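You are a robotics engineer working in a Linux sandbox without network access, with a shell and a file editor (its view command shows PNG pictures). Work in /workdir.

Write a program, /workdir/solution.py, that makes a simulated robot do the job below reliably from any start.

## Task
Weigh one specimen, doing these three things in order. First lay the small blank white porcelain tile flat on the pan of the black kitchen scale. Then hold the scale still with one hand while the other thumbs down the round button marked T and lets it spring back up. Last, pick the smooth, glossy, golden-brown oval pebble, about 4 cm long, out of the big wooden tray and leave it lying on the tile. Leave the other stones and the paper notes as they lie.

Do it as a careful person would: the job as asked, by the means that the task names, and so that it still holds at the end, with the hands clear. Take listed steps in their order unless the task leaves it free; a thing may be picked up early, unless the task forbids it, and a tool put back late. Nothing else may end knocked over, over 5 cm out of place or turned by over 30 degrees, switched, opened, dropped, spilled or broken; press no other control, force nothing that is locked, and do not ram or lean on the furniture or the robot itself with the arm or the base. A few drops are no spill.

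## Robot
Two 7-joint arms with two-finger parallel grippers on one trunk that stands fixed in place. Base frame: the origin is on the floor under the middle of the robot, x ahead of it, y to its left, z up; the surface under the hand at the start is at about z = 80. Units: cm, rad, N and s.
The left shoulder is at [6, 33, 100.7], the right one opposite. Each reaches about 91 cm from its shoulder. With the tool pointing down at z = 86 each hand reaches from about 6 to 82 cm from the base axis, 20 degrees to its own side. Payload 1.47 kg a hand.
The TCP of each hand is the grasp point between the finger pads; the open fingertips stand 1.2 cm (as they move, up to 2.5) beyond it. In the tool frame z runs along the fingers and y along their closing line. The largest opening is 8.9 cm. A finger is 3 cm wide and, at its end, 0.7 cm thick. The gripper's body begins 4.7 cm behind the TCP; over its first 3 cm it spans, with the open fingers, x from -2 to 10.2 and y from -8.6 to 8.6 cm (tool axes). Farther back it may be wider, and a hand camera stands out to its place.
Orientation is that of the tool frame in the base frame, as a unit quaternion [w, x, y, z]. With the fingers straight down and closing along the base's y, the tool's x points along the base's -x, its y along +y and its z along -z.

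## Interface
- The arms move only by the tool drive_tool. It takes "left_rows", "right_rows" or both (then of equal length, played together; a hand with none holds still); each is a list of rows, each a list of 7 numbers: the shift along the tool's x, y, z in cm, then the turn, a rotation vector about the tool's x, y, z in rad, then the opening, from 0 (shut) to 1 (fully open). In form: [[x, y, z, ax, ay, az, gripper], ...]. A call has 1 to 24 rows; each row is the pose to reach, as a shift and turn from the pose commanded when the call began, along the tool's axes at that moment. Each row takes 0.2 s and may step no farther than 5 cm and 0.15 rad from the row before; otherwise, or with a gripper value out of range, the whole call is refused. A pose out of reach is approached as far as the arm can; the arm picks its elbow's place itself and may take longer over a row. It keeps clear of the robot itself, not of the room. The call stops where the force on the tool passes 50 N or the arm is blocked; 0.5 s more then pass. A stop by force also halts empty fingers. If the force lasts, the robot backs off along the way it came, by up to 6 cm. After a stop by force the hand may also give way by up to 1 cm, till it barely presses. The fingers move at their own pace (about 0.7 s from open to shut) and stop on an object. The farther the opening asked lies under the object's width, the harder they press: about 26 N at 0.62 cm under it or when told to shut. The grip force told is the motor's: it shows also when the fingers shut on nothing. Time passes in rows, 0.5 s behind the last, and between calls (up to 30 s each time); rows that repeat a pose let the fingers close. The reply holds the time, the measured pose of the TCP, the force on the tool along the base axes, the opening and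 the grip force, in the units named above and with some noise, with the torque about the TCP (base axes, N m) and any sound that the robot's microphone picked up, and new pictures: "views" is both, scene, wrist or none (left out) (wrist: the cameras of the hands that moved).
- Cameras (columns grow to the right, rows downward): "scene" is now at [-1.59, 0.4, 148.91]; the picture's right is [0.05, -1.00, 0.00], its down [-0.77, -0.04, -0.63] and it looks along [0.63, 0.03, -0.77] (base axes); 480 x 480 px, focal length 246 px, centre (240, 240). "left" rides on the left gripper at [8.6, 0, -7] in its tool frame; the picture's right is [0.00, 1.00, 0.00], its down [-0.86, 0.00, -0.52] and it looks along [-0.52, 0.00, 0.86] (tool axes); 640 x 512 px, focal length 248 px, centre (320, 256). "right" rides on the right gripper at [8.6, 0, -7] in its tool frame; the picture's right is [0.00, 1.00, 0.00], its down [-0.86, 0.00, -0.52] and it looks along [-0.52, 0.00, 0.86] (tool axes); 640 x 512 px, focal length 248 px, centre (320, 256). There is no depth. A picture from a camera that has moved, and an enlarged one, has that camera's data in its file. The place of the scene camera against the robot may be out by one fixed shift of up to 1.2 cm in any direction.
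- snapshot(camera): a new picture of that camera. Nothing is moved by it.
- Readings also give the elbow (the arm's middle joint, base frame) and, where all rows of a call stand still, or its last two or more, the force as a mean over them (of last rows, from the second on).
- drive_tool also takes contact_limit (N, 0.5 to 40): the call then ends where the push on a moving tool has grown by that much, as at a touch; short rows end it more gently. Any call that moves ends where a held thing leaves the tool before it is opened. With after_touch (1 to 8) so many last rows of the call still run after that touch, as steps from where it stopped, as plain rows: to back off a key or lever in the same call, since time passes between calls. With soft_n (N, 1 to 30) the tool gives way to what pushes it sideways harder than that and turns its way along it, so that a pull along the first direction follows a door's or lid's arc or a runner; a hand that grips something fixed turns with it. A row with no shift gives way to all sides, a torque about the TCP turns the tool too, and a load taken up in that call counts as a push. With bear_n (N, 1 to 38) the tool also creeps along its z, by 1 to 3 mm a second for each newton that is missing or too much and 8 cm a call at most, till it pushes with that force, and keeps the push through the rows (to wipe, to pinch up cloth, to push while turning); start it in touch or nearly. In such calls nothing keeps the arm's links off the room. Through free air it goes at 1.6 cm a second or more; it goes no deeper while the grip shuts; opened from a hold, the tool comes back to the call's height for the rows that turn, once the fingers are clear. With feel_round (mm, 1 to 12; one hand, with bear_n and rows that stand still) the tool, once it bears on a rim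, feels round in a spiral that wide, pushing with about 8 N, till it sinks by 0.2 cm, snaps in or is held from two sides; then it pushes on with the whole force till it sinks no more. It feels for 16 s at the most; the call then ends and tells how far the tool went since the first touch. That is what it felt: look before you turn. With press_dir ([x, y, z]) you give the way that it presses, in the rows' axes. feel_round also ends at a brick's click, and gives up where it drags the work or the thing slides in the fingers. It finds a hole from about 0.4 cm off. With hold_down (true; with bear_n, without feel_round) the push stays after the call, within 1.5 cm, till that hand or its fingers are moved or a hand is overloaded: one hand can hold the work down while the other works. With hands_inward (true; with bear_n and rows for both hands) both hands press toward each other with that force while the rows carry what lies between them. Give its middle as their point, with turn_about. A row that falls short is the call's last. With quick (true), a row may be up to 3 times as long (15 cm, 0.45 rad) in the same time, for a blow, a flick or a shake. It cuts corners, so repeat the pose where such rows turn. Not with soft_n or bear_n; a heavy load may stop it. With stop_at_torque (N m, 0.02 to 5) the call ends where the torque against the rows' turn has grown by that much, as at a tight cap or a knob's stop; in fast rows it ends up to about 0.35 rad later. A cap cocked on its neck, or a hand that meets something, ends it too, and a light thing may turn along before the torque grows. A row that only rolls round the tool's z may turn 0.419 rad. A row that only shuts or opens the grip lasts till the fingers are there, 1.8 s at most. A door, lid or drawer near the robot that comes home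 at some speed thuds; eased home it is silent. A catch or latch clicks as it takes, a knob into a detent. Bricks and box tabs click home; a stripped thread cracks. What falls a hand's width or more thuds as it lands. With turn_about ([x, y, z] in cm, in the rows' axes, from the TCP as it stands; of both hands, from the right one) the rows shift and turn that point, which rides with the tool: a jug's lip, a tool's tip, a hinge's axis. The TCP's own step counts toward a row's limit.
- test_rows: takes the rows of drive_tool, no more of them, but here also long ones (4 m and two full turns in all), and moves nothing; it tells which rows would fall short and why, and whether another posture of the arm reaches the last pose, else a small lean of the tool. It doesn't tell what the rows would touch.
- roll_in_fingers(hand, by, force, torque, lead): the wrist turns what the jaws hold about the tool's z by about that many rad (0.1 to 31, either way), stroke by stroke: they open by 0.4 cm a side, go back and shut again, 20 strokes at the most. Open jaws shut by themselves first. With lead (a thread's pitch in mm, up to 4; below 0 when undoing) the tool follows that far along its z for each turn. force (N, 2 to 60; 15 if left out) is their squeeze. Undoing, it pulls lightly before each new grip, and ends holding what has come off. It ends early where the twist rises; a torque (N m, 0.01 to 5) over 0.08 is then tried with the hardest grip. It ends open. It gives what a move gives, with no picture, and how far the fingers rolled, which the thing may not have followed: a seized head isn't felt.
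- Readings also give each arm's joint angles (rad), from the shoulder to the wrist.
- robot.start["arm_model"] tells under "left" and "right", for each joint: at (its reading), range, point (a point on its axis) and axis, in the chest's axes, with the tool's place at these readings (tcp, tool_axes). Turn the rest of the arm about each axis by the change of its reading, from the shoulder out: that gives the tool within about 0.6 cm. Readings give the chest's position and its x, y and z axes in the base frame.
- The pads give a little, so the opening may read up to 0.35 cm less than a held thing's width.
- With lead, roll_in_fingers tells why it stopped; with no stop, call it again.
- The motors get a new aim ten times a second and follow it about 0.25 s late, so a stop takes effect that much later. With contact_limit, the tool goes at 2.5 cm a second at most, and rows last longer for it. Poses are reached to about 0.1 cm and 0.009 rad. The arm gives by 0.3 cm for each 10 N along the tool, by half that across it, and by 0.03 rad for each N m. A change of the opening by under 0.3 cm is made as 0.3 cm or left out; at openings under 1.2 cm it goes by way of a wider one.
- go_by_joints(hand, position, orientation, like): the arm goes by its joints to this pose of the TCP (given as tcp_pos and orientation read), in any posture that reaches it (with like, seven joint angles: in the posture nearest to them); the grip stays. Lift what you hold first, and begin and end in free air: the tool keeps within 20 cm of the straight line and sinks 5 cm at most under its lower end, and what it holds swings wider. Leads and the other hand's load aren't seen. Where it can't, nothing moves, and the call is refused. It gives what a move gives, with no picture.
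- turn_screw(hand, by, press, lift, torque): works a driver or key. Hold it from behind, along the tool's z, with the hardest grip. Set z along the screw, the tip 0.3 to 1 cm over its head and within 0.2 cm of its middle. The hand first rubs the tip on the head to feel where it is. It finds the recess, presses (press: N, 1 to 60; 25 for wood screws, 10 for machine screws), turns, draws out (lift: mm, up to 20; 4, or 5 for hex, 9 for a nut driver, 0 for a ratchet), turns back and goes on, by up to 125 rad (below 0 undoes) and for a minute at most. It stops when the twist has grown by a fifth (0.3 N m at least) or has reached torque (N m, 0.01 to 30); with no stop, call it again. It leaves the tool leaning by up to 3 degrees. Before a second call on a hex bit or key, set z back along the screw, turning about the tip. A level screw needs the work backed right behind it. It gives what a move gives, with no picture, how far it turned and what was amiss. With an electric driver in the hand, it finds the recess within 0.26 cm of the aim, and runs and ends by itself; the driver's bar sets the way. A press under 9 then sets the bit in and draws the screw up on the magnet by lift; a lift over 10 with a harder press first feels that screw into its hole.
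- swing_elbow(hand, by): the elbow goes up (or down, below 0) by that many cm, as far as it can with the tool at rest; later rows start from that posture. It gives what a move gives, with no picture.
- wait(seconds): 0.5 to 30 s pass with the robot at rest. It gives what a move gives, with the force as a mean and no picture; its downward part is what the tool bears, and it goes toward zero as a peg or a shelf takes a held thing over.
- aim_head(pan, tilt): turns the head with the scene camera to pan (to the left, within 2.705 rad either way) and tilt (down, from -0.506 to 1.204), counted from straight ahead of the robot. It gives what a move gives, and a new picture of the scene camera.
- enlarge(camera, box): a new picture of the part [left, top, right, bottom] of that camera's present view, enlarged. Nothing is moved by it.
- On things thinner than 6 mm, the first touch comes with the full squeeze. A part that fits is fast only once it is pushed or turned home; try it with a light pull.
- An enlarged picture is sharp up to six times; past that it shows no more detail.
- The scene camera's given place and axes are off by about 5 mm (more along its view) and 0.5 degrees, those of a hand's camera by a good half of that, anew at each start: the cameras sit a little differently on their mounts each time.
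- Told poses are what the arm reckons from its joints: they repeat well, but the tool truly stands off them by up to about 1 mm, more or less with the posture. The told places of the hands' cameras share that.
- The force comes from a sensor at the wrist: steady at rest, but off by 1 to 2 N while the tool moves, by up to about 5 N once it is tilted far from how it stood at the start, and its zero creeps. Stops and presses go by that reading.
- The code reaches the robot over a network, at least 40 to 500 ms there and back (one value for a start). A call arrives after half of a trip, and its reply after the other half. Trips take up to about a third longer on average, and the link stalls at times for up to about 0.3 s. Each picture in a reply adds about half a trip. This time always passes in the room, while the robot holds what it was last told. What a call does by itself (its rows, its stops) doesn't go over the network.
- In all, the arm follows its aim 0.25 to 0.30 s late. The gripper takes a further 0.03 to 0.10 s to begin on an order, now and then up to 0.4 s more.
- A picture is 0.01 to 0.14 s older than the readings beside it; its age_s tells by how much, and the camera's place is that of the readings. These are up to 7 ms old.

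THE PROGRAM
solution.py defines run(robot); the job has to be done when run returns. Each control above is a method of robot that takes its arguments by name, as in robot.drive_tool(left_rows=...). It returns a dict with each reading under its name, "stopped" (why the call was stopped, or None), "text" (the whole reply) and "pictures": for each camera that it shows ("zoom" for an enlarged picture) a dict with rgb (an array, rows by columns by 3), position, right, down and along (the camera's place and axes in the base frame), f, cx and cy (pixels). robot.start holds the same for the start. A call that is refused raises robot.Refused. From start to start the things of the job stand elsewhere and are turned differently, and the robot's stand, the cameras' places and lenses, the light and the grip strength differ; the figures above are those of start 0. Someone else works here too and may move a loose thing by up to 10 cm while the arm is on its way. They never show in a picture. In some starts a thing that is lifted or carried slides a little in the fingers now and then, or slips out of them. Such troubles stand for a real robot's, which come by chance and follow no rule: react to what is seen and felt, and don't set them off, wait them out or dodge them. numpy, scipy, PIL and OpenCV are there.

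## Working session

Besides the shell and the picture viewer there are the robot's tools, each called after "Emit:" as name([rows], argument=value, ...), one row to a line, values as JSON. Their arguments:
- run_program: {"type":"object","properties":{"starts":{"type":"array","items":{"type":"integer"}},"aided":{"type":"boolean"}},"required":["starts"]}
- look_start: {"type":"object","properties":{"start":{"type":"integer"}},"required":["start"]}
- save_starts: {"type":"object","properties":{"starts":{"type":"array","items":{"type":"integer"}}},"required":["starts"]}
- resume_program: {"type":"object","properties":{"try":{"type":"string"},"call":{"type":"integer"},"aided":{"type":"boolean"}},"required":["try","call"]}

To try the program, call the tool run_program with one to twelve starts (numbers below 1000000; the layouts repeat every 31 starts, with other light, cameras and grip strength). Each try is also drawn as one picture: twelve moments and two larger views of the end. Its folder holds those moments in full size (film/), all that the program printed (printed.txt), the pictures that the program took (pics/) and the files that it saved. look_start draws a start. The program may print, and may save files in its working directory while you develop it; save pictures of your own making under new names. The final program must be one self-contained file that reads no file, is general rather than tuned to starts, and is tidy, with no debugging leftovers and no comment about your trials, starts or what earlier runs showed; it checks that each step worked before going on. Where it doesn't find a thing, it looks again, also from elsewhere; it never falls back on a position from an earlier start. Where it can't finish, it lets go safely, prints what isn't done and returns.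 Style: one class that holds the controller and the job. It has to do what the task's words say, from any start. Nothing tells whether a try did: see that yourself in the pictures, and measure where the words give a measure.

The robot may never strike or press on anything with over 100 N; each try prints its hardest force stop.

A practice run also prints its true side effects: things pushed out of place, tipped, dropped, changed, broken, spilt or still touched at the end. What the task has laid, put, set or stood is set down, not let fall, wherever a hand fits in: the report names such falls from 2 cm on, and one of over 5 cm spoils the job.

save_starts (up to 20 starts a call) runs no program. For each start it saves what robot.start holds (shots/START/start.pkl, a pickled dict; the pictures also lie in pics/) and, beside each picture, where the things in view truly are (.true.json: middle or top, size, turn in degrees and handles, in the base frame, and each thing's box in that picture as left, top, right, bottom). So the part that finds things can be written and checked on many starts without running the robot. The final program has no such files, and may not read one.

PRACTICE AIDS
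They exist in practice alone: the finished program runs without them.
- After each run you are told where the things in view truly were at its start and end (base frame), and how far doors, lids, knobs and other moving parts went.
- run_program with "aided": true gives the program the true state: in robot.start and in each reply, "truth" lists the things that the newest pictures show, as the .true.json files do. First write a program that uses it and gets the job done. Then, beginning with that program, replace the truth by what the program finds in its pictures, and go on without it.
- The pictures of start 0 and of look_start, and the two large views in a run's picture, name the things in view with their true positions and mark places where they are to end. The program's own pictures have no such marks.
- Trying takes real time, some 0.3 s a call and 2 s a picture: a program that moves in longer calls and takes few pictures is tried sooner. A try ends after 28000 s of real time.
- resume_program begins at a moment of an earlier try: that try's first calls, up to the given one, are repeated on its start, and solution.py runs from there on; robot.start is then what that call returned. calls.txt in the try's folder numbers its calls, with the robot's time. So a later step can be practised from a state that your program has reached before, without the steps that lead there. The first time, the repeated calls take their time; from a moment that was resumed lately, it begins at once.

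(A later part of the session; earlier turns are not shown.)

```bash
cd /workdir/dev; cat p_peb.py p_run.py p_aid.py
```

```text
    # ------------------------------------------------------------------ the pebble

    def pebble_spread(self, view, place, points):
        """How far out points (in the pebble's own axes) lie, as the camera sees them: 1 on its outline."""
        long, short, high = self.PEBBLE_RADII
        slant = self.to_own(place, view["position"]) / (view["position"][2] - place[2])
        spokes = np.array([[long, 0], [0, short], high * slant])
        return np.linalg.norm(points @ np.linalg.inv(np.linalg.cholesky(spokes.T @ spokes)).T, axis=-1)

    def pebble_evidence(self, colours, shown, detail):
        red, green, blue = np.moveaxis(colours, -1, 0)
        amber = (self.ramp(red - green, 0.2, 0.45) * self.ramp(green - blue, -0.15, 0.0)
                 * self.ramp(green, np.log(130), np.log(90)))
        rough = self.ramp(self.slopes(red, 0.06 * detail)[0] * detail, 0.8, 1.6)
        return [2 * amber - 1, rough, *self.edges(colours, shown, 0.02, 0.07)]

    def pebble_stencil(self, view):
        def stencil(points, place, detail):
            spread = self.pebble_spread(view, place, points)
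            body = self.ramp((spread - 1) * 1.7 * detail, 0.8, -0.8)
            core, around = 1.0 * (spread < 0.8), 1.0 * (np.abs(spread - 1.3) < 0.15)
            return [0.6 * core / core.sum() - 0.25 * around / around.sum(), -0.8 * core / core.sum(), *self.outline(body, 1.3)]
        return stencil

    def rest_height(self, point):
        """Height of the pebble's middle, were it to lie at that point."""
        on_tile = self.tile is not None and self.outside(self.tile, self.TILE_SIZE, point) < 0
        return self.ground_at(point) + on_tile * self.TILE_SIZE[2] + self.PEBBLE_RADII[2]

    def pebble_fits(self, views, middle, span, evidence, stencil):
        """Scores and places of what fits the pebble's outline best, each set on what it would lie on."""
        parts = np.ceil(np.broadcast_to(span, 2) / 32)
        yaws, eye = np.arange(12) * PI / 12, views[0]["position"]
        rough = []
        for index in np.ndindex(*parts.astype(int)):
            window = [*middle[:2] + span * ((np.array(index) + 0.5) / parts - 0.5), self.SCALE_TOP + 0.4]
            rough += self.match(views, window, span / parts, 6, yaws, evidence, stencil, 8, count=4)
        fits = []
        for _, place in sorted(rough, key=lambda fit: -fit[0])[:6]:
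            for _ in range(2):
                place = eye + (place[:3] - eye) * (self.rest_height(place) - eye[2]) / (place[2] - eye[2])
            fits += self.match(views, place, 1.2, 10, yaws, evidence, stencil, 8)
        return fits

    def find_pebble(self, views, near, span=30, besides=()):
        """The pebble is a smooth, dark amber oval."""
        fits = self.pebble_fits(views, near, span, self.pebble_evidence, self.pebble_stencil(views[0]))
        return self.best_of([(1.2, None)] + [fit for fit in fits if all(self.apart(fit[1], place) > 2 for place in besides)])[1]

    def find_fallen_pebble(self, views):
        """On the table, whose colour it shares, the pebble shows as a small change in the head's pictures."""
        earlier_views, earlier_scale = self.bare_table
        corners = np.array([(1, 1), (1, -1), (-1, 1), (-1, -1)]) / 2
        hulls = [np.vstack([self.to_room(self.at_height(place, z), corners * size) for z in (self.TABLE, place[2])])
                 for place, size in ((self.scale, self.SCALE_SIZE), (earlier_scale, self.SCALE_SIZE), (self.tray, self.TRAY_SIZE))]
        changes = []
        for view, earlier in zip(views[1:], earlier_views[1:]):
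            change = cv2.GaussianBlur(np.log((view["rgb"] + 8.0) / (earlier["rgb"] + 8.0)).astype(np.float32), (0, 0), 1)
            change = np.abs(change - cv2.GaussianBlur(np.clip(change, -0.3, 0.3), (0, 0), 20))
            changes.append(self.masked(dict(view, rgb=change, clear=view["clear"] & earlier["clear"]), hulls))

        def evidence(colours, shown, detail):
            return [self.ramp(np.linalg.norm(np.exp(colours) - 8, axis=-1), 0.06, 0.2)]

        def stencil(points, place, detail):
            spread = self.pebble_spread(views[0], place, points)
            body, around = self.ramp(spread, 1.1, 0.9), self.ramp(np.abs(spread - 1.4), 0.35, 0.25)
            return [body / body.sum() - around / around.sum()]

        return self.best_of([(0.3, None)] + self.pebble_fits(changes, *self.work_window(None, 0), evidence, stencil))[1]

    def pebble_width(self, turn):
        """The pebble's width along a line at that angle to its length."""
        long, short, _ = self.PEBBLE_RADII
        return 2 * np.hypot(long * np.cos(turn), short * np.sin(turn))

    # ------------------------------------------------------------------ room for the fingers

    def other_stones(self, view, window, size, detail):
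        """Where the tray shows neither its floor, nor a paper note, nor the pebble."""
        colours, shown = self.top_view([view], window, size, detail)
        red, green, blue = np.moveaxis(colours, -1, 0)
        note = (green - blue > 0.9) & (green > red - 0.1) | (red - green > 0.45) & (blue > green + 0.1)
        wood = (np.abs(red - green - 0.22) < 0.14) & (np.abs(green - blue - 0.42) < 0.27)
        grain = cv2.blur(np.abs(green - cv2.GaussianBlur(green, (0, 0), 1.5)), (5, 5))
        stones = cv2.morphologyEx((~(note | wood & (grain < 0.05)) & shown).astype(np.uint8), cv2.MORPH_OPEN, np.ones((4, 4)))
        ray = self.pebble[:3] - view["position"]
        seen_at = self.pebble[:2] - ray[:2] / ray[2] * (self.pebble[2] - window[2])
        points = self.to_own([*seen_at, 0, self.pebble[3]], self.to_room(window, self.grid(size, detail)))
        return stones * (self.pebble_spread(view, self.pebble, points) > 1.3)

    def crowding(self, thing, grips, room, view=None):
        """For each grip, the share of the fingers' room that is taken."""
        ground, size, detail = self.ground_at(thing, 0.7), (14, 14), 8
        window = np.array([*thing[:2], ground, 0])
        points = self.to_room(window, self.grid(size, detail))
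        blocked = 1.0 * (np.abs(self.outside(self.tray, self.TRAY_SIZE, points) + 0.3) < 1.1)
        if ground == self.TABLE:
            blocked += self.outside(self.scale, self.SCALE_SIZE, points) < 0.3
        elif ground == self.SCALE_TOP:
            blocked += self.apart(self.to_own(self.scale, points), self.BUTTON) < 1.1
        elif view is not None:
            blocked += self.other_stones(view, window, size, detail)
        if thing is self.pebble and thing[2] < self.rest_height(self.tile):
            blocked += 0.2 * (self.outside(self.tile, self.TILE_SIZE, points) < 0.2)
        shares = []
        for closing, width, shift in grips:
            along, across = np.abs(np.moveaxis(self.to_own([*thing[:3], closing], points) - [0, shift], -1, 0))
            shares.append(blocked[(along > width / 2) & (along < width / 2 + room) & (across < self.FINGER_HALF_WIDTH + 0.3)].mean())
        return np.array(shares)


def run(robot):
    Weigher(robot).run()


import pickle, io, time
from PIL import Image
np.set_printoptions(precision=2, suppress=True, linewidth=200)
LOG = []
def log(*a): LOG.append(' '.join(str(x) for x in a))
class Spy:
    def __init__(s, robot):
        s.r = robot; s.start = robot.start; s.Refused = robot.Refused; s.T = {}; s.note(robot.start)
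    def note(s, o):
        for t in o.get('truth', []) or []: s.T[t['name']] = t
    def __getattr__(s, name):
        def call(**kw):
            o = getattr(s.r, name)(**kw); s.note(o)
            if name not in ('snapshot', 'enlarge'):
                h = 'left' if 'left_rows' in kw or kw.get('hand') == 'left' else 'right'
                extra = [l[:150] for l in o['text'].split('\n') if not l.startswith(('left_', 'right_', 'chest', 'head', 'time', 'left joints', 'right joints'))]
                log('   .', name[:5], h[0], o['time'], o[h+'_tcp_pos'], 'F', o[h+'_force'], 'w', o[h+'_gripper_width'], 'q', o[h+'_joint angles'], extra or '')
            return o
        return call
class Dev(Weigher):
    NAMES = dict(scale='kitchen scale', tile='porcelain streak plate', pebble='tumbled carnelian')
    count = 0
    def true(s, what):
        t = s.robot.T.get(s.NAMES[what])
        if t is None: return None
        return np.array([*t['centre'][:2], t['centre'][2] + (0.9 if what == 'scale' else 0), np.radians(t['yaw'])])
    def picture(s, camera, box=None):
        v = super().picture(camera, box); s.count += 1; v['n'] = s.count; return v
    def keep(s, what, views, near, got):
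        vs = []
        for v in views:
            b = io.BytesIO(); Image.fromarray(np.dstack([v['rgb'], v['clear']*255]).astype(np.uint8)).save(b, 'PNG', compress_level=1)
            vs.append({**{k: x for k, x in v.items() if k not in ('rgb', 'clear')}, 'png': b.getvalue()})
        s.data.append(dict(what=what, views=vs, near=near, got=got, T=dict(s.robot.T), scale=s.scale, tray=s.tray, tile=s.tile, pebble=s.pebble, time=s.now['time'], mount=s.mount_error))
    def match(s, *a, **k):
        r = super().match(*a, **k); s.scores.append(round(float(r[0][0]), 2)); return r
    def compare(s, what, views, near, got, period):
        t = s.true(what); s.keep(what, views, near, got)
        err = None if t is None or got is None else np.r_[got[:3]-t[:3], (np.degrees(got[3]-t[3])+period/2) % period-period/2]
        log('SEE', what, [(v['camera'], v['n']) for v in views], 'got', got, 'err', err, 'score', max(s.scores[-6:] if what == 'pebble' else s.scores[-2:] if what == 'scale' else [s.last]), 'tilt', s.robot.T.get(s.NAMES[what], {}).get('tilt')); s.scores = []
        if CHEAT and t is not None:
            if near is not None and np.abs(t[:2]-near[:2]).max() > 14: return None
            if err is None or np.abs(err[:3]).max() > (0.7 if views[0]['camera'] != 'scene' else 2.5) or abs(err[3]) > 10:
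                log('CHEAT', what); return t
        return got
    def find_scale(s, views, near=None, **k): s.scores = []; return s.compare('scale', views, near, super().find_scale(views, near, **k), 360)
    def find_tile(s, views, near=None, **k): s.scores = []; return s.compare('tile', views, near, super().find_tile(views, near, **k), 180)
    def find_pebble(s, views, near, *a): s.scores = []; return s.compare('pebble', views, near, super().find_pebble(views, near, *a), 180)
    def best_tile(s, *a):
        r = super().best_tile(*a); s.last = round(float(r[0]), 2); return r
    def find_fallen_pebble(s, views):
        s.scores = []; got = super().find_fallen_pebble(views); t = s.true('pebble')
        s.keep('fallen', views + s.bare_table[0], s.bare_table[1], got)
        log('SEE fallen', views[0]['n'], got, 'err', None if got is None else got[:3] - t[:3], 'true', t, s.scores[-6:], 'head', s.head_error); return got
    def scale_has_moved(s, view):
        s.scores = []; r = super().scale_has_moved(view); s.keep('scale', [view], s.scale, None)
        log('SEE moved', view['n'], r, s.scores[-2:], 'true shift', s.true('scale')[:2] - s.scale[:2]); return r
    def reads_zero(s, views):
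        r = super().reads_zero(views); s.keep('zero', views, None, r); log('SEE zero', r); return r
    def crowding(s, thing, grips, room, view=None):
        r = super().crowding(thing, grips, room, view)
        if view is not None: s.keep('crowd', [view], thing, r)
        log('crowding', r[::3] if len(r) > 12 else r); return r
    drops = None
    def carry(s, hand, goal, foot):
        if s.drops is None:
            s.rng = np.random.default_rng(int(abs(s.robot.start['left_tcp_pos'][0]) * 1000) + SEED)
            s.drops = {k: list(v) for k, v in DROPS.items()}
        what = 'pebble' if s.done == 2 else 'tile'
        if s.drops.get(what): s.dropping = s.drops[what].pop(0)
        r = super().carry(hand, goal, foot); s.dropping = None
        return r
    dropping = None
    def move(s, hand, *goals, **k):
        if s.dropping is None: return super().move(hand, *goals, **k)
        kind, s.dropping = s.dropping, None
        G = np.array(goals); t = np.linspace(0, len(G) - 1, 300)
        P = np.stack([np.interp(t, np.arange(len(G)), c) for c in G.T], 1); P[:, 3] = np.interp(t, np.arange(len(G)), np.unwrap(G[:, 3]))
        out, tray = s.outside(s.scale, s.SCALE_SIZE, P), s.outside(s.tray, s.TRAY_SIZE, P)
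        ok = {'edge': (out > -0.3) & (out < 2.5), 'table': (out > 2) & (tray > 2), 'tray': (tray < -2) & (t > 0.7), 'scale': out < -1.5, 'any': t > 0.3}[kind]
        if not ok.any(): return super().move(hand, *goals, **k)
        i = s.rng.choice(np.flatnonzero(ok))
        if not super().move(hand, *G[:int(t[i]) + 1], P[i], **k): return False
        log('DROP', kind, P[i]); s.set_opening(hand, s.width(hand) + 1.5); s.set_opening(hand, 0)
        return False
    def looks(s, point, distance, count=3):
        if not EXTRA or s.done < 2: yield from super().looks(point, distance, count); return
        all_views = list(super().looks(point, distance, 2))
        for v in all_views[:-1]: s.keep('extra', v, point, None)
        yield from all_views[::-1]
    def run(s):
        s.data = []; s.scores = []
        try: super().run()
        finally:
            pickle.dump(s.data, open('data.pkl', 'wb')); open('log.txt', 'w').write('\n'.join(LOG) + '\n')
def traced(name):
    def f(s, *a, **k):
        log('>>', name, s.now['time'], a if name == 'check' else ''); r = getattr(Weigher, name)(s, *a, **k)
        if r is not None: log('<<', name, r)
        if name == 'check': log('DONE', s.done)
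        return r
    setattr(Dev, name, f)
for n in ('lay_tile', 'tare', 'lay_pebble', 'check', 'push_tile_off_edge', 'plan_transfer', 'plan_tare', 'close_on', 'set_down', 'put_down', 'come_down_on_scale', 'push', 'move_by_joints'): traced(n)
def run(robot):
    Dev(Spy(robot)).run()
```

```bash
cd /workdir/dev; cat p_job.py
```

```text
    # ------------------------------------------------------------------ searching

    def survey(self):
        """Sharp pictures of the table from the head, with both arms out of the way."""
        self.park(*self.HANDS)
        view = self.picture("scene")
        return [view] + [self.zoom(view, np.array([45, y, self.TABLE]), 65) for y in (25, -25)]

    def look_for(self, find, point, distance, count=3):
        """Look at a point from so many sides until the thing is found near it; its place and the picture."""
        for views in self.looks(point, distance, count):
            place = find(views, point)
            if place is not None:
                return place, views[0]
        return None, None

    def look_around(self, name, find, spots):
        """Look for a thing with the hands, over one spot after another."""
        for x, y, *_ in spots:
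            place = self.look_for(find, np.array([x, y, self.TABLE]), 22, 1)[0]
            if place is not None:
                return place
        raise RuntimeError(f"the {name} can't be found")

    def search(self, name, find, *first_spots):
        """Look for a thing on the table from the head, then with the hands."""
        place = find(self.survey())
        return self.look_around(name, find, first_spots + self.TABLE_SPOTS) if place is None else place

    def search_pebble(self):
        """Look for the pebble in the tray and, once it has been moved, on the table too."""
        if self.bare_table is None:
            seen = self.find_tile(self.survey(), self.tile)
            if seen is not None and self.apart(seen, self.tile) < 3:
                self.head_error[:2] = (self.tile - seen)[:2]
                self.tray += [*self.head_error, 0]
        views = self.survey()
        place = self.find_fallen_pebble(views) if self.bare_table else None
        self.bare_table = self.bare_table or (views, self.scale)
        if place is None:
            middles = self.to_room(self.tray, [(-10, -13), (-10, 13)])
            views += [self.zoom(views[0], middle, 42) for middle in middles]
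            place = self.find_pebble(views, self.tray, self.TRAY_SIZE[0], self.look_alikes)
        if place is None:
            place = self.look_around("pebble", self.find_pebble, self.to_room(self.tray, [(-15, y) for y in (0, -16, 16)]))
        return place

    def scale_views(self):
        """Pictures of the scale from above and from other sides; each brings its place up to date."""
        for _ in range(5):
            if self.scale is None:
                self.scale = self.search("scale", self.find_scale)
            expected, seen = self.scale, False
            for views in self.looks(expected, 19):
                scale = self.find_scale(views, expected)
                if scale is not None:
                    self.scale = scale
                    if self.apart(scale, expected) > 4:
                        break
                    seen = True
                    yield views
            else:
                if seen:
                    return
                self.scale = None
        raise RuntimeError("the scale can't be seen from close by")

    def follow_scale(self, view):
        """If a hand's picture shows that the scale was moved, find its new place with the head's help."""
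        if self.scale_has_moved(view):
            rough = self.shifted_scale([view, self.zoom(self.picture("scene"), self.scale, 55)])[1]
            self.scale = self.fit_scale([view], rough, 3)[1]

    # ------------------------------------------------------------------ picking and placing

    def plan_transfer(self, thing, ground, gap, options, costs, goal):
        """Choose a hand, its grip on the thing and the pose that sets the thing's foot on the goal.

        Each option is a direction of the closing line, the thing's width along it and a shift across it.
        The fingertips stay a gap above the ground. For a far reach the hand pitches about its
        closing line, by the same angle at both ends, so that the thing stays level.
        """
        pitches = np.array([-0.3, -0.15, 0, 0.15, 0.3, 0.45, 0.6, 0.75])
        headings = np.arange(24) * PI / 12

        def poses_at(point, heading, pitch, width, shift):
            poses = np.zeros((len(heading), 6))
            poses[:, 3], poses[:, 4] = heading, pitch
            side = np.sign(pitch)
            corner = np.stack([-side * self.FINGER_HALF_WIDTH, 0 * side, np.interp(width, *self.TIP_REACH)], 1)
            ahead = shift - side * np.clip(self.FINGER_HALF_WIDTH - 3 * np.abs(pitch), 0.55, None)
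            lowest = point + np.stack([ahead * np.cos(heading), ahead * np.sin(heading), gap + 0 * side], 1)
            poses[:, :3] = lowest - (self.axes_of(poses) @ corner[..., None])[..., 0]
            return poses

        which, flip, pitch = (a.ravel() for a in np.meshgrid(np.argsort(costs)[:12], (-1, 1), pitches))
        closing, width, shift = options[which].T
        grips = poses_at([*thing[:2], ground], closing + flip * PI / 2, pitch, width, flip * shift)
        end_heading, end_pitch = (a.ravel() for a in np.meshgrid(headings, pitches))
        ends = poses_at(goal, end_heading, end_pitch, np.full(len(end_pitch), width.mean()), 0)
        costs = costs[which] + 2.5 * np.abs(pitch) + 0.2 * (pitch < 0) + np.where(self.headroom(grips) > 0, 0, np.inf)
        for failed in self.failed_grips:
            costs += 1.5 * (self.apart(grips, failed) < 0.6) * (np.abs(np.sin(grips[:, 3] - failed[3])) < 0.4)
        best = np.inf, None
        for hand in self.HANDS:
            grip_cost = costs + self.strain(hand, grips) + np.where(self.solve(hand, grips + 8 * self.UP)[1], 0, np.inf)
            end_cost = self.strain(hand, ends) + np.where(self.headroom(ends) > 0.5, 0, np.inf)
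            swing = np.abs(self.twist(hand, grips)[:, None] - self.twist(hand, ends))
            total = np.where(pitch[:, None] == end_pitch, grip_cost[:, None] + end_cost + 0.2 * swing, np.inf)
            i, j = np.unravel_index(np.argmin(total), total.shape)
            if total[i, j] < best[0]:
                end = poses_at(goal, end_heading[[j]], pitch[[i]], width[[i]], flip[i] * shift[i])[0]
                best = total[i, j], (hand, grips[i], width[i], end)
        if best[1] is None:
            raise RuntimeError("neither hand reaches both the thing and its place")
        return best[1]

    def holds(self, hand):
        return self.opening[hand] == 0 and self.width(hand) > 1.5 and self.now[f"{hand}_gripper_force"] > 8

    def close_on(self, hand, grip, width):
        """Go down around the thing and shut the fingers; tell whether they hold it.

        They shut fully only on something solid, so that they never pinch up what lies under them.
        """
        self.move(hand, grip + 3 * self.UP, grip, step=0.4, contact_limit=3)
        leeway = 0.6 + 0.4 * sum(self.apart(grip, failed) < 2 for failed in self.failed_grips)
        if self.pose(hand)[2] < grip[2] + min(leeway, 2.2):
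            if self.now["stopped"]:
                self.move(hand, self.pose(hand) + 0.25 * self.UP)
            opening, narrow = self.opening[hand], width - 1.8
            self.set_opening(hand, narrow)
            self.set_opening(hand, 0 if self.width(hand) > narrow + 0.3 else opening)
        return self.holds(hand)

    def let_go(self, hand):
        """Open a little and draw the fingers back."""
        if self.holds(hand):
            self.set_opening(hand, self.width(hand) + 1.5)
        self.move(hand, self.pose(hand) + 6 * self.UP, step=2.0)

    def carry(self, hand, goal, foot):
        """Carry what the hand holds to a pose, low but over the scale and the tray's rim.

        foot is how far the thing's underside lies below the TCP.
        """
        start = self.pose(hand)
        shares = np.linspace(0, 1, 12)[:, None]
        path = start + shares * (goal - start)
        twists = self.twist(hand, np.array([start, goal]))
        path[:, 3] = self.bearing(hand, path) + twists[0] + shares[:, 0] * (twists[1] - twists[0])
        by_tray = self.outside(self.tray, self.TRAY_SIZE, path) < 6
        by_tray[1:] |= by_tray[:-1].copy()
        by_tray[:-1] |= by_tray[1:].copy()
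        path[:, 2] = foot + np.where(by_tray, self.TRAY_RIM + 1.2, self.SCALE_TOP + 1.8)
        path[-1, 2] = max(path[-1, 2], goal[2])
        return self.move(hand, *path, goal, step=3.0) and self.holds(hand)

    def set_down(self, hand, end, foot, goal, locate):
        """Carry the thing to its goal and lower it till it rests; locate(view) tells where the goal is now.

        The hand first stops short of the goal, where its load doesn't hide the goal from its camera.
        """
        short_of = np.array([-4 * np.cos(end[3]), -4 * np.sin(end[3]), 1.8, 0, 0, 0])
        for _ in range(4):
            if not self.carry(hand, end + short_of, foot):
                return False
            before, goal = goal, locate(self.picture(hand))
            if goal is None:
                return False
            end = end + [*(goal - before)[:2], 0, 0, 0, 0]
            if self.apart(goal, before) < 2:
                break
        if not (self.move(hand, end + 1.2 * self.UP, step=1.5) and self.holds(hand)):
            return False
        return self.touch(hand, end - 0.8 * self.UP, 2.5, step=0.15) and self.holds(hand)

    def put_down(self, hand):
        """Lower whatever the hand still holds onto what lies under it, and let go."""
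        if self.holds(hand):
            self.touch(hand, self.at_height(self.pose(hand), self.TABLE + 1.5), 2.5, step=0.3)
        self.let_go(hand)

    def transfer(self, hand, grip, width, ground, end, goal, locate):
        """Grip the thing and set it down on its goal, or else put it back; tell whether it felt right."""
        if not self.close_on(hand, grip, width):
            self.failed_grips.append(grip)
        elif self.set_down(hand, end, grip[2] - ground, goal, locate):
            self.let_go(hand)
            return True
        elif self.holds(hand):
            self.carry(hand, grip + 2 * self.UP, grip[2] - ground)
        self.put_down(hand)
        return False

    # ------------------------------------------------------------------ step 1: the tile

    def pan(self):
        return self.to_room(self.scale, self.PAN)

    def locate_pan(self, view):
        self.follow_scale(view)
        return self.pan()

    def tile_corners(self):
        return self.to_room(self.tile, np.array([(1, 1), (1, -1), (-1, 1), (-1, -1)]) * self.TILE_SIZE[:2] / 2)

    def tile_is_on_pan(self, margin):
        if self.tile is None or self.tile[2] < self.SCALE_TOP:
            return False
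        return self.outside([*self.pan(), self.scale[3]], self.PAN_SIZE, self.tile_corners()).max() < -margin

    def push_tile_off_edge(self):
        """A tile that leans on the scale with no room for the fingers is pushed outward by its raised end."""
        own = self.to_own(self.scale, self.tile)
        side = np.eye(2)[np.argmax(np.abs(own) - np.array(self.SCALE_SIZE) / 2)] * np.sign(own)
        outward = self.to_room([0, 0, 0, self.scale[3]], side)
        behind = self.FINGER_THICKNESS + 1.0 - ((self.tile_corners() - self.tile[:3]) @ outward).min()
        length = behind - self.outside(self.scale, self.SCALE_SIZE, self.tile) + 0.8
        heading = np.arctan2(outward[1], outward[0])
        angles = np.array([(heading + turn, pitch, 0) for turn in (-PI / 2, PI / 2) for pitch in (0, 0.25)])
        poses = self.poke_poses(self.at_height(self.tile[:3] - behind * outward, self.BUTTON_TOP + 0.1), angles)
        choice = self.easiest(poses, 3 * poses[:, 4])
        if choice is None:
            raise RuntimeError("the tile lies where it can't be gripped")
        hand, pose = choice
        self.park(self.other(hand))
        self.opening[hand] = 0
        self.travel(hand, pose + 5 * self.UP)
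        self.set_opening(hand, 0)
        if not self.touch(hand, pose, 2.5, step=0.4):
            self.touch(hand, pose + [*length * outward, 0, 0, 0], 6, step=0.4)
        self.let_go(hand)

    def lay_tile(self):
        """Go to the tile, looking again on the way, and take it to the pan."""
        self.tile = self.search("tile", self.find_tile, self.scale)
        for distance in (11, 4.5, 4.5, 4.5, 4.5):
            options = np.array([(self.tile[3] + turn, width, shift) for turn, width in zip((0, PI / 2), self.TILE_SIZE)
                                for shift in (0, -1, 1, -2, 2)])
            crowding, ground = self.crowding(self.tile, options, 2.2), self.ground_at(self.tile, 0.7)
            if distance < 5 and crowding.min() > 0 and abs(self.outside(self.scale, self.SCALE_SIZE, self.tile) - 1) < 2.5:
                self.push_tile_off_edge()
                break
            costs = 0.5 * (options[:, 1] + np.abs(options[:, 2])) + 3 * (crowding > 0) + 20 * crowding
            hand, grip, width, end = self.plan_transfer(self.tile, ground, 0.1, options, costs, self.pan())
            hover = self.backed_off(grip, distance)
            self.park(self.other(hand))
            self.opening[hand] = width + 2.0
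            if distance < 5 and self.is_at(hand, hover, 0.6):
                return self.transfer(hand, grip, width, ground, end, self.pan(), self.locate_pan)
            self.travel(hand, hover)
            expected, self.tile = self.tile, self.find_tile([self.picture(hand)], self.tile)
            if self.tile is None:
                self.tile = self.look_for(self.find_tile, expected, 13)[0]
            if self.tile is None:
                break
        return False

    # ------------------------------------------------------------------ step 2: the tare

    def poke_poses(self, point, angles):
        """Poses that put the lowest edge of the shut fingers on the point."""
        poses = np.hstack([np.zeros((len(angles), 3)), angles])
        axes = self.axes_of(poses)
        sides = -np.sign(np.round(axes[:, 2, :2], 1))
        tips = np.hstack([sides * [self.FINGER_HALF_WIDTH, self.FINGER_THICKNESS], np.full((len(poses), 1), self.tip_reach(0))])
        poses[:, :3] = point - (axes @ tips[..., None])[..., 0]
        return poses

    def tare_points(self):
        """Where to hold and where to press. The hold is beside the display, where it isn't weighed."""
        return self.to_room(self.scale, self.HOLD_SPOT), self.at_height(self.to_room(self.scale, self.BUTTON), self.BUTTON_TOP)

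    def plan_tare(self):
        """Choose which hand holds and which presses, and their poses, with room between the arms."""
        leans = [(0, 0)] + [lean for a in (0.25, 0.5) for lean in ((a, 0), (0, a), (0, -a))] + [(-0.25, 0), (0.7, 0)]
        angles = np.array([(self.scale[3] + turn, *lean) for turn in np.arange(16) * PI / 8 for lean in leans])
        best = np.inf, None
        for holder in self.HANDS:
            options = []
            for hand, point, weight in zip((holder, self.other(holder)), self.tare_points(), (1, 2)):
                poses = self.poke_poses(point, angles)
                cost = (self.strain(hand, poses) + weight * np.abs(poses[:, 4:]).sum(1)
                        + np.where(self.solve(hand, self.backed_off(poses, 5))[1] & (self.headroom(poses) > 1), 0, np.inf))
                usable = np.flatnonzero(np.isfinite(cost))
                if len(usable):
                    options.append((poses[usable], cost[usable], *self.arm_balls(hand, self.solve(hand, poses[usable])[0])))
            if len(options) < 2:
                continue
            (holds, hold_costs, hold_balls, radii), (presses, press_costs, press_balls, _) = options
            for hold, hold_cost, balls in zip(holds, hold_costs, hold_balls):
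                room = (np.linalg.norm(press_balls[:, :, None] - balls, axis=-1) - radii[:, None] - radii).min((1, 2))
                total = hold_cost + press_costs + 0.6 * np.clip(5.5 - room, 0, None) + np.where(room > 1, 0, np.inf)
                if total.min() < best[0]:
                    best = total.min(), (holder, hold, presses[np.argmin(total)])
        if best[1] is None:
            raise RuntimeError("the two hands don't both reach the scale")
        return best[1]

    def come_down_on_scale(self, hand, pose):
        """Bring the shut fingers into touch at a pose; tell whether the scale was still there."""
        self.opening[hand] = 0
        if not self.travel(hand, self.backed_off(pose, 6)):
            return False
        self.set_opening(hand, 0)
        if self.scale_has_moved(self.picture(hand)):
            return False
        self.move(hand, pose + 1.2 * self.UP, step=1.5)
        return self.touch(hand, pose - self.UP, 2.5, step=0.15) and abs(self.pose(hand)[2] - pose[2] + 0.1) < 0.6

    def push(self, hand, force, **options):
        """Push straight down with that force where the hand stands; tell whether it is borne."""
        pose = self.pose(hand)
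        down = self.axes_of(pose).T @ [0, 0, -1]
        self.drive(hand, np.tile(pose, (4, 1)), bear_n=force, press_dir=down.tolist(), **options)
        return self.now[f"{hand}_force"][2] > force / 2

    def tare(self):
        """Hold the scale down with one hand while the other pushes the button to its stop and lifts off."""
        holder, hold, press = self.plan_tare()
        presser = self.other(holder)
        self.park(presser)
        pressed = (self.come_down_on_scale(holder, hold) and self.push(holder, 10, hold_down=True)
                   and self.come_down_on_scale(presser, press) and self.now[f"{holder}_force"][2] > 5
                   and self.push(presser, min(14 + 11 * self.presses, 36)))
        for hand in (presser, holder):
            if self.pose(hand)[2] < self.TRAY_RIM + 4:
                raised = self.pose(hand) + 2 * self.UP
                self.move(hand, raised, self.backed_off(raised, 3), step=1.0)
        self.presses += pressed
        return pressed

    # ------------------------------------------------------------------ step 3: the pebble

    def pebble_is_on_tile(self):
        return self.pebble is not None and self.outside(self.tile, self.TILE_SIZE, self.pebble) < -1.0

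    def tile_top(self):
        return self.at_height(self.tile[:3], self.SCALE_TOP + self.TILE_SIZE[2])

    def locate_tile(self, view):
        """Where the tile's top is now; a tile that can't be made out is taken to have stayed on its pan."""
        on_scale = self.to_own(self.scale, self.tile)
        self.follow_scale(view)
        expected = np.array([*self.to_room(self.scale, on_scale)[:2], *self.tile[2:]])
        tile = self.find_tile([view], expected)
        self.tile = expected if tile is None else tile
        return self.tile_top() if self.tile_is_on_pan(0) else None

    def lay_pebble(self):
        """Go to the pebble, looking again on the way, and take it to the tile."""
        if self.pebble is None:
            self.pebble = self.search_pebble()
        on_table, view = self.ground_at(self.pebble) == self.TABLE, None
        for attempt in range(4):
            expected = self.pebble
            if not on_table:
                self.pebble, view = self.look_for(self.find_pebble, expected, 13)
                if self.pebble is None:
                    self.look_alikes.append(expected)
                    break
            options = np.array([(self.pebble[3] + turn, self.pebble_width(turn), shift)
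                                for turn in np.arange(12) * PI / 12 for shift in (0, -0.7, 0.7)])
            turns, slack = options[:, 0] - self.pebble[3], 3.0 if on_table else 1.6
            costs = (12 * self.crowding(self.pebble, options, slack / 2 + 1, view) + 1.2 * np.abs(options[:, 2])
                     + 0.6 * np.abs(np.sin(2 * turns)) + 0.3 * np.cos(turns) ** 2)
            ground = self.pebble[2] - self.PEBBLE_RADII[2]
            hand, grip, width, end = self.plan_transfer(self.pebble, ground, 0.25, options, costs, self.tile_top())
            self.park(self.other(hand))
            self.opening[hand] = width + slack
            self.travel(hand, self.backed_off(grip, 5.5))
            if not on_table:
                seen = self.find_pebble([self.picture(hand)], self.pebble)
                if seen is not None and self.apart(seen, self.pebble) < 0.8:
                    grip[:2] += (seen - self.pebble)[:2] / 2
                elif attempt == 0 or self.apart(expected, self.pebble) > 0.8:
                    continue
            return self.transfer(hand, grip, width, ground, end, self.tile_top(), self.locate_tile)
        return False

    # ------------------------------------------------------------------ the job

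    def get_ready(self):
        for hand in self.HANDS:
            self.calibrate(hand)
        self.park(*self.HANDS)
        self.now = self.robot.aim_head(pan=0.0, tilt=0.9)
        views = self.survey()
        self.tray = self.find_tray(views)
        if self.tray is None:
            raise RuntimeError("the tray can't be found")
        self.scale = self.find_scale(views)

    def steps_seen(self, views, felt):
        """How many steps the pictures show as done; the tare counts only once the button was pressed."""
        self.tile = self.find_tile(views, self.scale)
        if not self.tile_is_on_pan(0 if felt else 1.0):
            return 0
        if self.done < 2:
            return 2 if felt == 2 and (self.reads_zero(views) or self.presses > 2) else 1
        self.pebble = self.find_pebble(views, self.scale)
        return 3 if self.pebble_is_on_tile() else 2

    def check(self, felt):
        """Look at the scale until it shows as many steps done as the hands have felt."""
        for views in self.scale_views():
            seen = self.steps_seen(views, felt)
            if seen >= felt:
                break
        self.done = seen

    def work(self):
        """Do the next step that isn't done yet, and check the scale after each."""
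        self.get_ready()
        self.check(0)
        for _ in range(20):
            if self.done == 0:
                self.check(int(self.lay_tile()))
            elif self.done == 1:
                self.check(1 + self.tare())
            else:
                self.check(2 + self.lay_pebble())
            if self.done == 3:
                return
        raise RuntimeError("too many tries")

    def run(self):
        try:
            self.work()
        except (RuntimeError, self.robot.Refused) as trouble:
            steps = ("lay the tile on the pan", "tare the scale", "lay the pebble on the tile")
            print(f"Stopped: {trouble}. Not done: {'; '.join(steps[self.done:])}.")
            for hand in self.HANDS:
                if not self.is_at(hand, self.park_pose(hand)):
                    self.put_down(hand)
        else:
            print("Done: the pebble lies on the tile, on the tared scale.")
        self.park(*self.HANDS)
```

```bash
cd /workdir; ls runs | tail -12; ls runs/009_start11 runs/009_start11/pics | head -80; grep -n -v "^   \. snap" runs/009_start11/log.txt | cut -c1-170 | sed -n 1,140p
```

```text
007_start5
007_start7
008_start0
008_start2
008_start3
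008_start4
008_start6
008_start8
009_start10
009_start11
009_start12
009_start9
runs/009_start11:
calls.txt
data.pkl
film
film.png
log.txt
pics
printed.txt
solution.py

runs/009_start11/pics:
000_left.json
000_left.png
000_right.json
000_right.png
000_scene.json
000_scene.png
001_left.json
001_left.png
002_right.json
002_right.png
009_scene.json
009_scene.png
010_scene.json
010_scene.png
011_zoom.json
011_zoom.png
012_zoom.json
012_zoom.png
015_right.json
015_right.png
018_scene.json
018_scene.png
019_zoom.json
019_zoom.png
020_zoom.json
020_zoom.png
023_right.json
023_right.png
025_right.json
025_right.png
028_right.json
028_right.png
040_right.json
040_right.png
043_scene.json
043_scene.png
044_zoom.json
044_zoom.png
045_zoom.json
045_zoom.png
048_right.json
048_right.png
056_right.json
056_right.png
060_scene.json
060_scene.png
061_zoom.json
061_zoom.png
062_zoom.json
062_zoom.png
065_right.json
065_right.png
067_right.json
067_right.png
076_right.json
076_right.png
079_scene.json
079_scene.png
080_zoom.json
080_zoom.png
081_zoom.json
081_zoom.png
084_right.json
084_right.png
086_right.json
086_right.png
088_right.json
088_right.png
094_right.json
1:   . drive l 5.5 [36.87, 30.97, 107.95] F [0.0, -0.1, 0.0] w 8.88 q [0.499, -0.613, -0.309, 2.236, -0.173, 1.496, -1.075] 
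2:   . drive l 9.7 [37.97, 45.05, 103.05] F [0.0, -0.1, 0.2] w 8.88 q [0.016, -0.492, -0.304, 2.299, -0.148, 1.319, 0.141] 
3:   . drive r 13.9 [40.48, -31.2, 104.05] F [-0.3, -0.2, 0.3] w 8.88 q [0.841, -0.586, -0.611, 2.255, -0.328, 1.391, -0.963] 
4:   . drive r 18.1 [38.03, -45.03, 102.97] F [0.1, -0.1, 0.3] w 8.88 q [0.323, -0.559, -0.541, 2.292, -0.283, 1.351, 0.279] 
5:   . aim_h r 19.6 [38.03, -45.01, 102.97] F [0.3, -0.3, 0.2] w 8.88 q [0.325, -0.559, -0.541, 2.293, -0.284, 1.351, 0.279] 
6:SEE scale [('scene', 3), ('scene', 4), ('scene', 5)] got [32.88 -9.88 81.8   4.4 ] err [-0.02 -0.68 -0.    0.02] score 3.36 tilt 0
7:>> check 19.6 (0,)
8:   . drive r 27.6 [30.16, -12.52, 100.48] F [0.0, -0.1, -0.3] w 8.88 q [0.864, -0.74, -0.141, 2.606, -0.099, 1.072, 0.002] 
9:SEE scale [('right', 6)] got [33.   -8.88 81.8   4.4 ] err [ 0.1   0.32 -0.    0.02] score 3.26 tilt 0
10:SEE tile [('right', 6)] got None err None score 0.7 tilt 0
11:DONE 0
12:>> lay_tile 27.6 
13:   . drive r 33.8 [37.94, -45.07, 103.05] F [-0.1, 0.2, 0.4] w 8.88 q [0.305, -0.557, -0.529, 2.293, -0.274, 1.351, 0.265] 
14:SEE tile [('scene', 7), ('scene', 8), ('scene', 9)] got [30.6 10.  80.3  0.6] err [ 0.1 -0.4  0.   0.5] score 1.75 tilt 0
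15:crowding [0. 0. 0. 0. 0. 0. 0. 0. 0. 0.]
16:>> plan_transfer 33.8 
17:<< plan_transfer ('right', array([30.6 , 10.  , 82.38,  0.6 ,  0.  ,  0.  ]), np.float64(5.0), array([34.71, -9.43, 84.18,  0.26,  0.  ,  0.  ]))
18:   . drive r 41.8 [30.61, 10.06, 93.15] F [0.1, -0.4, 0.5] w 6.99 q [0.888, 0.126, 0.173, 1.997, -0.033, 1.025, 0.475] 
19:SEE tile [('right', 10)] got [30.6  10.65 80.3   0.6 ] err [0.1  0.25 0.   0.5 ] score 1.63 tilt 0
20:crowding [0. 0. 0. 0. 0. 0. 0. 0. 0. 0.]
21:>> plan_transfer 41.8 
22:<< plan_transfer ('right', array([30.6 , 10.65, 82.38,  0.6 ,  0.  ,  0.  ]), np.float64(5.0), array([34.71, -9.43, 84.18,  0.26,  0.  ,  0.  ]))
23:   . drive r 45.1 [30.61, 10.58, 86.83] F [0.1, 0.0, 0.0] w 6.99 q [0.887, 0.223, 0.175, 2.065, -0.044, 0.857, 0.487] 
24:SEE tile [('right', 11)] got [38.45 16.25 80.3   0.6 ] err [ 0.05  0.25  0.   -0.5 ] score 1.42 tilt 0
25:crowding [0. 0. 0. 0. 0. 0. 0. 0. 0. 0.]
26:>> plan_transfer 45.1 
27:<< plan_transfer ('right', array([38.45, 16.25, 82.38,  0.6 ,  0.  ,  0.  ]), np.float64(5.0), array([34.71, -9.43, 84.18,  0.26,  0.  ,  0.  ]))
28:   . drive r 49.3 [38.5, 16.24, 86.96] F [-0.1, 0.2, 0.0] w 6.99 q [0.908, 0.497, 0.098, 1.658, -0.056, 0.99, 0.424] 
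29:SEE tile [('right', 12)] got [38.45 16.25 80.3   0.6 ] err [ 0.05  0.25  0.   -0.5 ] score 1.72 tilt 0
30:crowding [0. 0. 0. 0. 0. 0. 0. 0. 0. 0.]
31:>> plan_transfer 49.3 
32:<< plan_transfer ('right', array([38.45, 16.25, 82.38,  0.6 ,  0.  ,  0.  ]), np.float64(5.0), array([34.71, -9.43, 84.18,  0.26,  0.  ,  0.  ]))
33:>> close_on 49.3 
34:   . drive r 54.4 [38.43, 16.32, 82.36] F [-0.2, -0.1, 0.2] w 6.99 q [0.908, 0.56, 0.096, 1.7, -0.068, 0.883, 0.424] 
35:   . drive r 56.5 [38.43, 16.32, 82.39] F [0.0, 0.2, 0.6] w 4.99 q [0.908, 0.56, 0.098, 1.7, -0.066, 0.883, 0.424] 
36:   . drive r 58.4 [38.43, 16.32, 82.39] F [0.0, 0.3, 0.6] w 4.99 q [0.908, 0.56, 0.098, 1.7, -0.066, 0.883, 0.422] 
37:<< close_on True
38:>> set_down 58.4 
39:   . drive r 61.1 [33.8, 0.14, 85.94] F [0.0, 0.2, -0.3] w 4.99 q [0.805, 0.031, 0.068, 2.34, -0.003, 0.764, 0.443] 
40:DROP edge [33.87  0.19 85.98  0.44  0.   -0.  ]
41:   . drive r 63.0 [33.8, 0.18, 85.94] F [0.0, 0.1, 0.1] w 6.49 q [0.805, 0.033, 0.068, 2.34, -0.003, 0.764, 0.443] 
42:   . drive r 65.2 [33.81, 0.18, 85.94] F [0.0, 0.0, 0.2] w 0.0 q [0.805, 0.033, 0.068, 2.34, -0.003, 0.764, 0.443] 
43:<< set_down False
44:>> put_down 65.2 
45:   . drive r 67.5 [33.79, 0.21, 91.96] F [0.1, 0.0, 0.1] w 0.0 q [0.798, -0.068, 0.075, 2.262, 0.005, 0.942, 0.436] 
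46:<< lay_tile False
47:>> check 67.5 (0,)
48:   . drive r 69.7 [29.39, -9.81, 100.46] F [0.3, 0.2, -0.2] w 8.88 q [0.77, -0.651, 0.066, 2.55, -0.075, 1.079, 0.597] 
49:SEE scale [('right', 13)] got [33.12 -8.88 81.8   4.4 ] err [ 0.23  0.32 -0.    0.02] score 3.03 tilt 0
50:SEE tile [('right', 13)] got [33.62  1.02 80.3   0.34] err [-0.08  0.72 -1.5  -0.5 ] score 1.56 tilt 22
51:DONE 0
52:>> lay_tile 69.7 
53:   . drive r 75.7 [38.07, -45.01, 102.99] F [-0.1, 0.3, 0.4] w 8.88 q [0.351, -0.569, -0.56, 2.293, -0.297, 1.351, 0.283] 
54:SEE tile [('scene', 14), ('scene', 15), ('scene', 16)] got [33.75 -0.25 82.1   0.41] err [ 0.05 -0.55  0.3   3.5 ] score 1.41 tilt 22
55:crowding [0.5  0.51 0.5  0.58 0.49 0.5  0.5  0.51 0.5  0.57]
56:>> plan_transfer 75.7 
57:<< plan_transfer ('right', array([33.75, -0.25, 82.38,  0.41,  0.  ,  0.  ]), np.float64(5.0), array([34.84, -9.43, 84.18,  0.26,  0.  ,  0.  ]))
58:   . drive r 83.1 [33.89, -0.27, 93.31] F [-0.2, 0.0, 0.4] w 6.99 q [0.88, -0.093, -0.014, 2.244, -0.003, 0.99, 0.464] 
59:SEE tile [('right', 17)] got [33.6   0.5  80.3   0.32] err [-0.1  0.2 -1.5 -1.5] score 1.2 tilt 22
60:crowding [0.5  0.5  0.48 0.55 0.38 0.5  0.5  0.5  0.48 0.5 ]
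61:>> push_tile_off_edge 83.1 
62:   . drive r 87.4 [31.86, -4.84, 89.63] F [0.2, 0.0, 0.4] w 0.0 q [0.785, -0.195, 0.04, 2.466, 0.014, 0.871, 1.129] 
63:   . drive r 91.4 [31.91, -4.85, 84.66] F [0.1, -0.1, 0.2] w 0.0 q [0.778, -0.093, 0.047, 2.525, 0.01, 0.709, 1.129] 
64:   . drive r 95.7 [33.69, 0.67, 84.69] F [-0.2, -0.3, 0.0] w 0.0 q [0.799, 0.066, 0.084, 2.34, -0.014, 0.73, 1.206] 
65:   . drive r 98.0 [33.64, 0.72, 90.71] F [-0.1, -0.1, 0.1] w 0.0 q [0.794, -0.042, 0.091, 2.271, 0.0, 0.906, 1.197] 
66:<< lay_tile False
67:>> check 98.0 (0,)
68:   . drive r 100.2 [29.56, -7.91, 100.41] F [-0.4, 0.0, 0.1] w 8.88 q [0.84, -0.522, 0.077, 2.445, -0.159, 1.143, 1.232] 
69:SEE scale [('right', 18)] got [33.25 -9.   81.8   4.4 ] err [ 0.35  0.2  -0.    0.02] score 3.21 tilt 0
70:SEE tile [('right', 18)] got [35.    3.25 80.3   0.17] err [ 0.2   0.25  0.   -0.5 ] score 1.88 tilt 0
71:DONE 0
72:>> lay_tile 100.2 
73:   . drive r 106.4 [38.05, -44.97, 103.1] F [0.5, 0.4, 0.5] w 8.88 q [0.581, -0.665, -0.712, 2.281, -0.424, 1.41, 0.414] 
74:>> move_by_joints 106.4 
75:   . go_by r 108.7 [37.97, -45.01, 102.95] F [-0.2, -0.2, 0.6] w 8.88 q [-0.349, -0.468, -0.009, 2.306, -0.003, 1.306, 0.0] 
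76:<< move_by_joints True
77:SEE tile [('scene', 19), ('scene', 20), ('scene', 21)] got [35.    2.5  80.3   0.18] err [ 0.2 -0.5  0.   0.5] score 1.82 tilt 0
78:crowding [0.15 0.29 0.03 0.43 0.   0.36 0.25 0.44 0.14 0.49]
79:>> plan_transfer 108.7 
80:<< plan_transfer ('right', array([34.64,  4.47, 82.11,  1.75,  0.  ,  0.  ]), np.float64(6.5), array([35.48, -7.62, 83.91,  1.31,  0.  ,  0.  ]))
81:   . drive r 117.2 [34.79, 4.52, 93.15] F [0.2, 0.0, 0.4] w 8.49 q [0.417, 0.054, 0.51, 2.091, -0.038, 1.002, -0.806] 
82:SEE tile [('right', 22)] got [34.6   3.15 80.3   0.17] err [-0.2   0.15  0.   -0.5 ] score 1.9 tilt 0
83:crowding [0.07 0.21 0.   0.35 0.   0.26 0.14 0.37 0.06 0.44]
84:>> plan_transfer 117.2 
85:<< plan_transfer ('right', array([34.43,  4.14, 82.11,  1.74,  0.  ,  0.  ]), np.float64(6.5), array([34.96, -8.56, 83.91,  1.57,  0.  ,  0.  ]))
86:   . drive r 120.4 [34.44, 4.14, 86.56] F [-0.1, 0.2, 0.3] w 8.49 q [0.422, 0.145, 0.501, 2.199, -0.086, 0.817, -0.756] 
87:SEE tile [('right', 23)] got [34.6   3.15 80.3   0.17] err [-0.2   0.15  0.   -0.5 ] score 1.9 tilt 0
88:crowding [0.07 0.21 0.   0.35 0.   0.26 0.14 0.37 0.06 0.44]
89:>> plan_transfer 120.4 
90:<< plan_transfer ('right', array([34.43,  4.14, 82.11,  1.74,  0.  ,  0.  ]), np.float64(6.5), array([34.96, -8.56, 83.91,  1.57,  0.  ,  0.  ]))
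91:>> close_on 120.4 
92:   . drive r 125.5 [34.46, 4.1, 82.14] F [0.1, -0.1, 0.4] w 8.49 q [0.447, 0.241, 0.476, 2.231, -0.178, 0.705, -0.686] 
93:   . drive r 127.4 [34.46, 4.11, 82.17] F [-0.1, 0.3, 1.1] w 6.49 q [0.445, 0.241, 0.478, 2.231, -0.176, 0.707, -0.693] 
94:   . drive r 129.2 [34.46, 4.11, 82.17] F [-0.1, 0.1, 1.1] w 6.49 q [0.445, 0.241, 0.478, 2.231, -0.176, 0.707, -0.693] 
95:<< close_on True
96:>> set_down 129.2 
97:   . drive r 131.4 [34.78, -7.12, 85.63] F [-0.1, 0.0, 0.2] w 0.0 q [0.314, -0.11, 0.421, 2.501, 0.063, 0.742, -0.96] ['stopped in row 6 (right hand): the held thing l
98:<< set_down False
99:>> put_down 131.4 
100:   . drive r 133.5 [34.72, -7.12, 91.67] F [0.2, 0.0, 0.2] w 0.0 q [0.326, -0.232, 0.396, 2.419, 0.106, 0.941, -0.998] 
101:<< lay_tile False
102:>> check 133.5 (0,)
103:   . drive r 135.5 [33.31, -12.82, 100.38] F [0.1, -0.2, -0.1] w 8.88 q [0.326, -0.565, 0.168, 2.473, 0.297, 1.154, -1.21] 
104:SEE scale [('right', 24)] got [32.5  -9.   81.8   4.43] err [-0.1   0.4  -0.    0.03] score 2.92 tilt 0
105:SEE tile [('right', 24)] got [34.5   2.15 80.3   0.02] err [-0.1   0.35  0.    0.  ] score 1.75 tilt 0
106:DONE 0
107:>> lay_tile 135.5 
108:   . drive r 143.0 [37.78, -45.03, 103.0] F [0.3, 0.2, -0.1] w 8.88 q [-0.452, -0.476, 0.072, 2.311, 0.038, 1.304, -0.033] 
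109:SEE tile [('scene', 25), ('scene', 26), ('scene', 27)] got [34.85  1.25 80.3   0.  ] err [ 0.25 -0.55  0.   -1.  ] score 1.77 tilt 0
110:crowding [0.18 0.32 0.04 0.56 0.   0.5  0.5  0.5  0.49 0.5 ]
111:>> plan_transfer 143.0 
112:<< plan_transfer ('right', array([34.85,  3.25, 82.11,  1.57,  0.  ,  0.  ]), np.float64(6.5), array([34.75, -7.56, 83.91,  1.31,  0.  ,  0.  ]))
113:   . drive r 151.3 [34.83, 3.31, 93.08] F [0.3, -0.2, 0.3] w 8.49 q [0.258, 0.028, 0.646, 2.124, -0.019, 0.998, -0.66] 
114:SEE tile [('right', 28)] got [34.5   2.   80.3   0.02] err [-0.1  0.2  0.   0. ] score 1.9 tilt 0
115:crowding [0.1  0.24 0.   0.4  0.   0.47 0.44 0.49 0.38 0.49]
116:>> plan_transfer 151.3 
117:<< plan_transfer ('right', array([34.48,  3.  , 82.11,  1.59,  0.  ,  0.  ]), np.float64(6.5), array([34.49, -8.53, 83.91,  1.31,  0.  ,  0.  ]))
118:   . drive r 154.4 [34.53, 2.96, 86.57] F [0.0, -0.3, 0.1] w 8.49 q [0.274, 0.127, 0.635, 2.229, -0.105, 0.815, -0.604] 
119:SEE tile [('right', 29)] got [34.5   1.9  80.3   0.02] err [-0.1  0.1  0.   0. ] score 1.87 tilt 0
120:crowding [0.11 0.26 0.   0.42 0.   0.48 0.46 0.49 0.41 0.49]
121:>> plan_transfer 154.4 
122:<< plan_transfer ('right', array([34.47,  3.9 , 82.11,  1.59,  0.  ,  0.  ]), np.float64(6.5), array([34.75, -7.56, 83.91,  1.31,  0.  ,  0.  ]))
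123:   . drive r 157.4 [34.49, 3.92, 86.59] F [0.1, -0.1, 0.4] w 8.49 q [0.291, 0.152, 0.637, 2.204, -0.133, 0.817, -0.576] 
124:SEE tile [('right', 30)] got [34.5   1.9  80.3   0.02] err [-0.1  0.1  0.   0. ] score 1.89 tilt 0
125:crowding [0.11 0.26 0.   0.42 0.   0.48 0.46 0.49 0.41 0.49]
126:>> plan_transfer 157.4 
127:<< plan_transfer ('right', array([34.47,  3.9 , 82.11,  1.59,  0.  ,  0.  ]), np.float64(6.5), array([34.75, -7.56, 83.91,  1.31,  0.  ,  0.  ]))
128:>> close_on 157.4 
129:   . drive r 162.5 [34.45, 3.88, 82.14] F [0.3, -0.2, -0.1] w 8.49 q [0.318, 0.255, 0.602, 2.236, -0.222, 0.709, -0.517] 
130:   . drive r 164.7 [34.45, 3.9, 82.16] F [0.4, -0.2, 0.8] w 6.51 q [0.318, 0.255, 0.602, 2.236, -0.222, 0.709, -0.517] 
131:   . drive r 166.5 [34.45, 3.9, 82.16] F [0.4, 0.2, 0.4] w 6.51 q [0.318, 0.255, 0.602, 2.236, -0.222, 0.709, -0.517] 
132:<< close_on True
133:>> set_down 166.5 
134:   . drive r 170.0 [33.68, -11.43, 85.57] F [-0.1, -0.2, -2.6] w 6.51 q [0.176, -0.248, 0.494, 2.623, 0.176, 0.744, -0.785] 
135:SEE moved 31 True [0.42, -0.04] true shift [ -1.7 -14. ]
136:   . drive r 176.5 [33.95, -24.54, 85.78] F [0.1, -0.5, -2.5] w 6.51 q [0.045, -0.464, 0.269, 2.808, 0.162, 0.789, -1.136] 
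137:SEE moved 34 True [0.59, -0.09] true shift [ -3.25 -13.25]
138:   . drive r 183.2 [32.69, -40.15, 85.68] F [0.2, -0.1, -2.8] w 6.51 q [-0.222, -0.513, -0.04, 2.859, -0.033, 0.799, -1.545] 
139:SEE moved 37 True [0.6, -0.01] true shift [ -4.3  -12.85]
140:   . drive r 189.3 [31.09, -46.8, 85.63] F [0.1, -0.4, -2.6] w 6.51 q [-0.33, -0.475, -0.19, 2.829, -0.119, 0.785, -1.716] 
```

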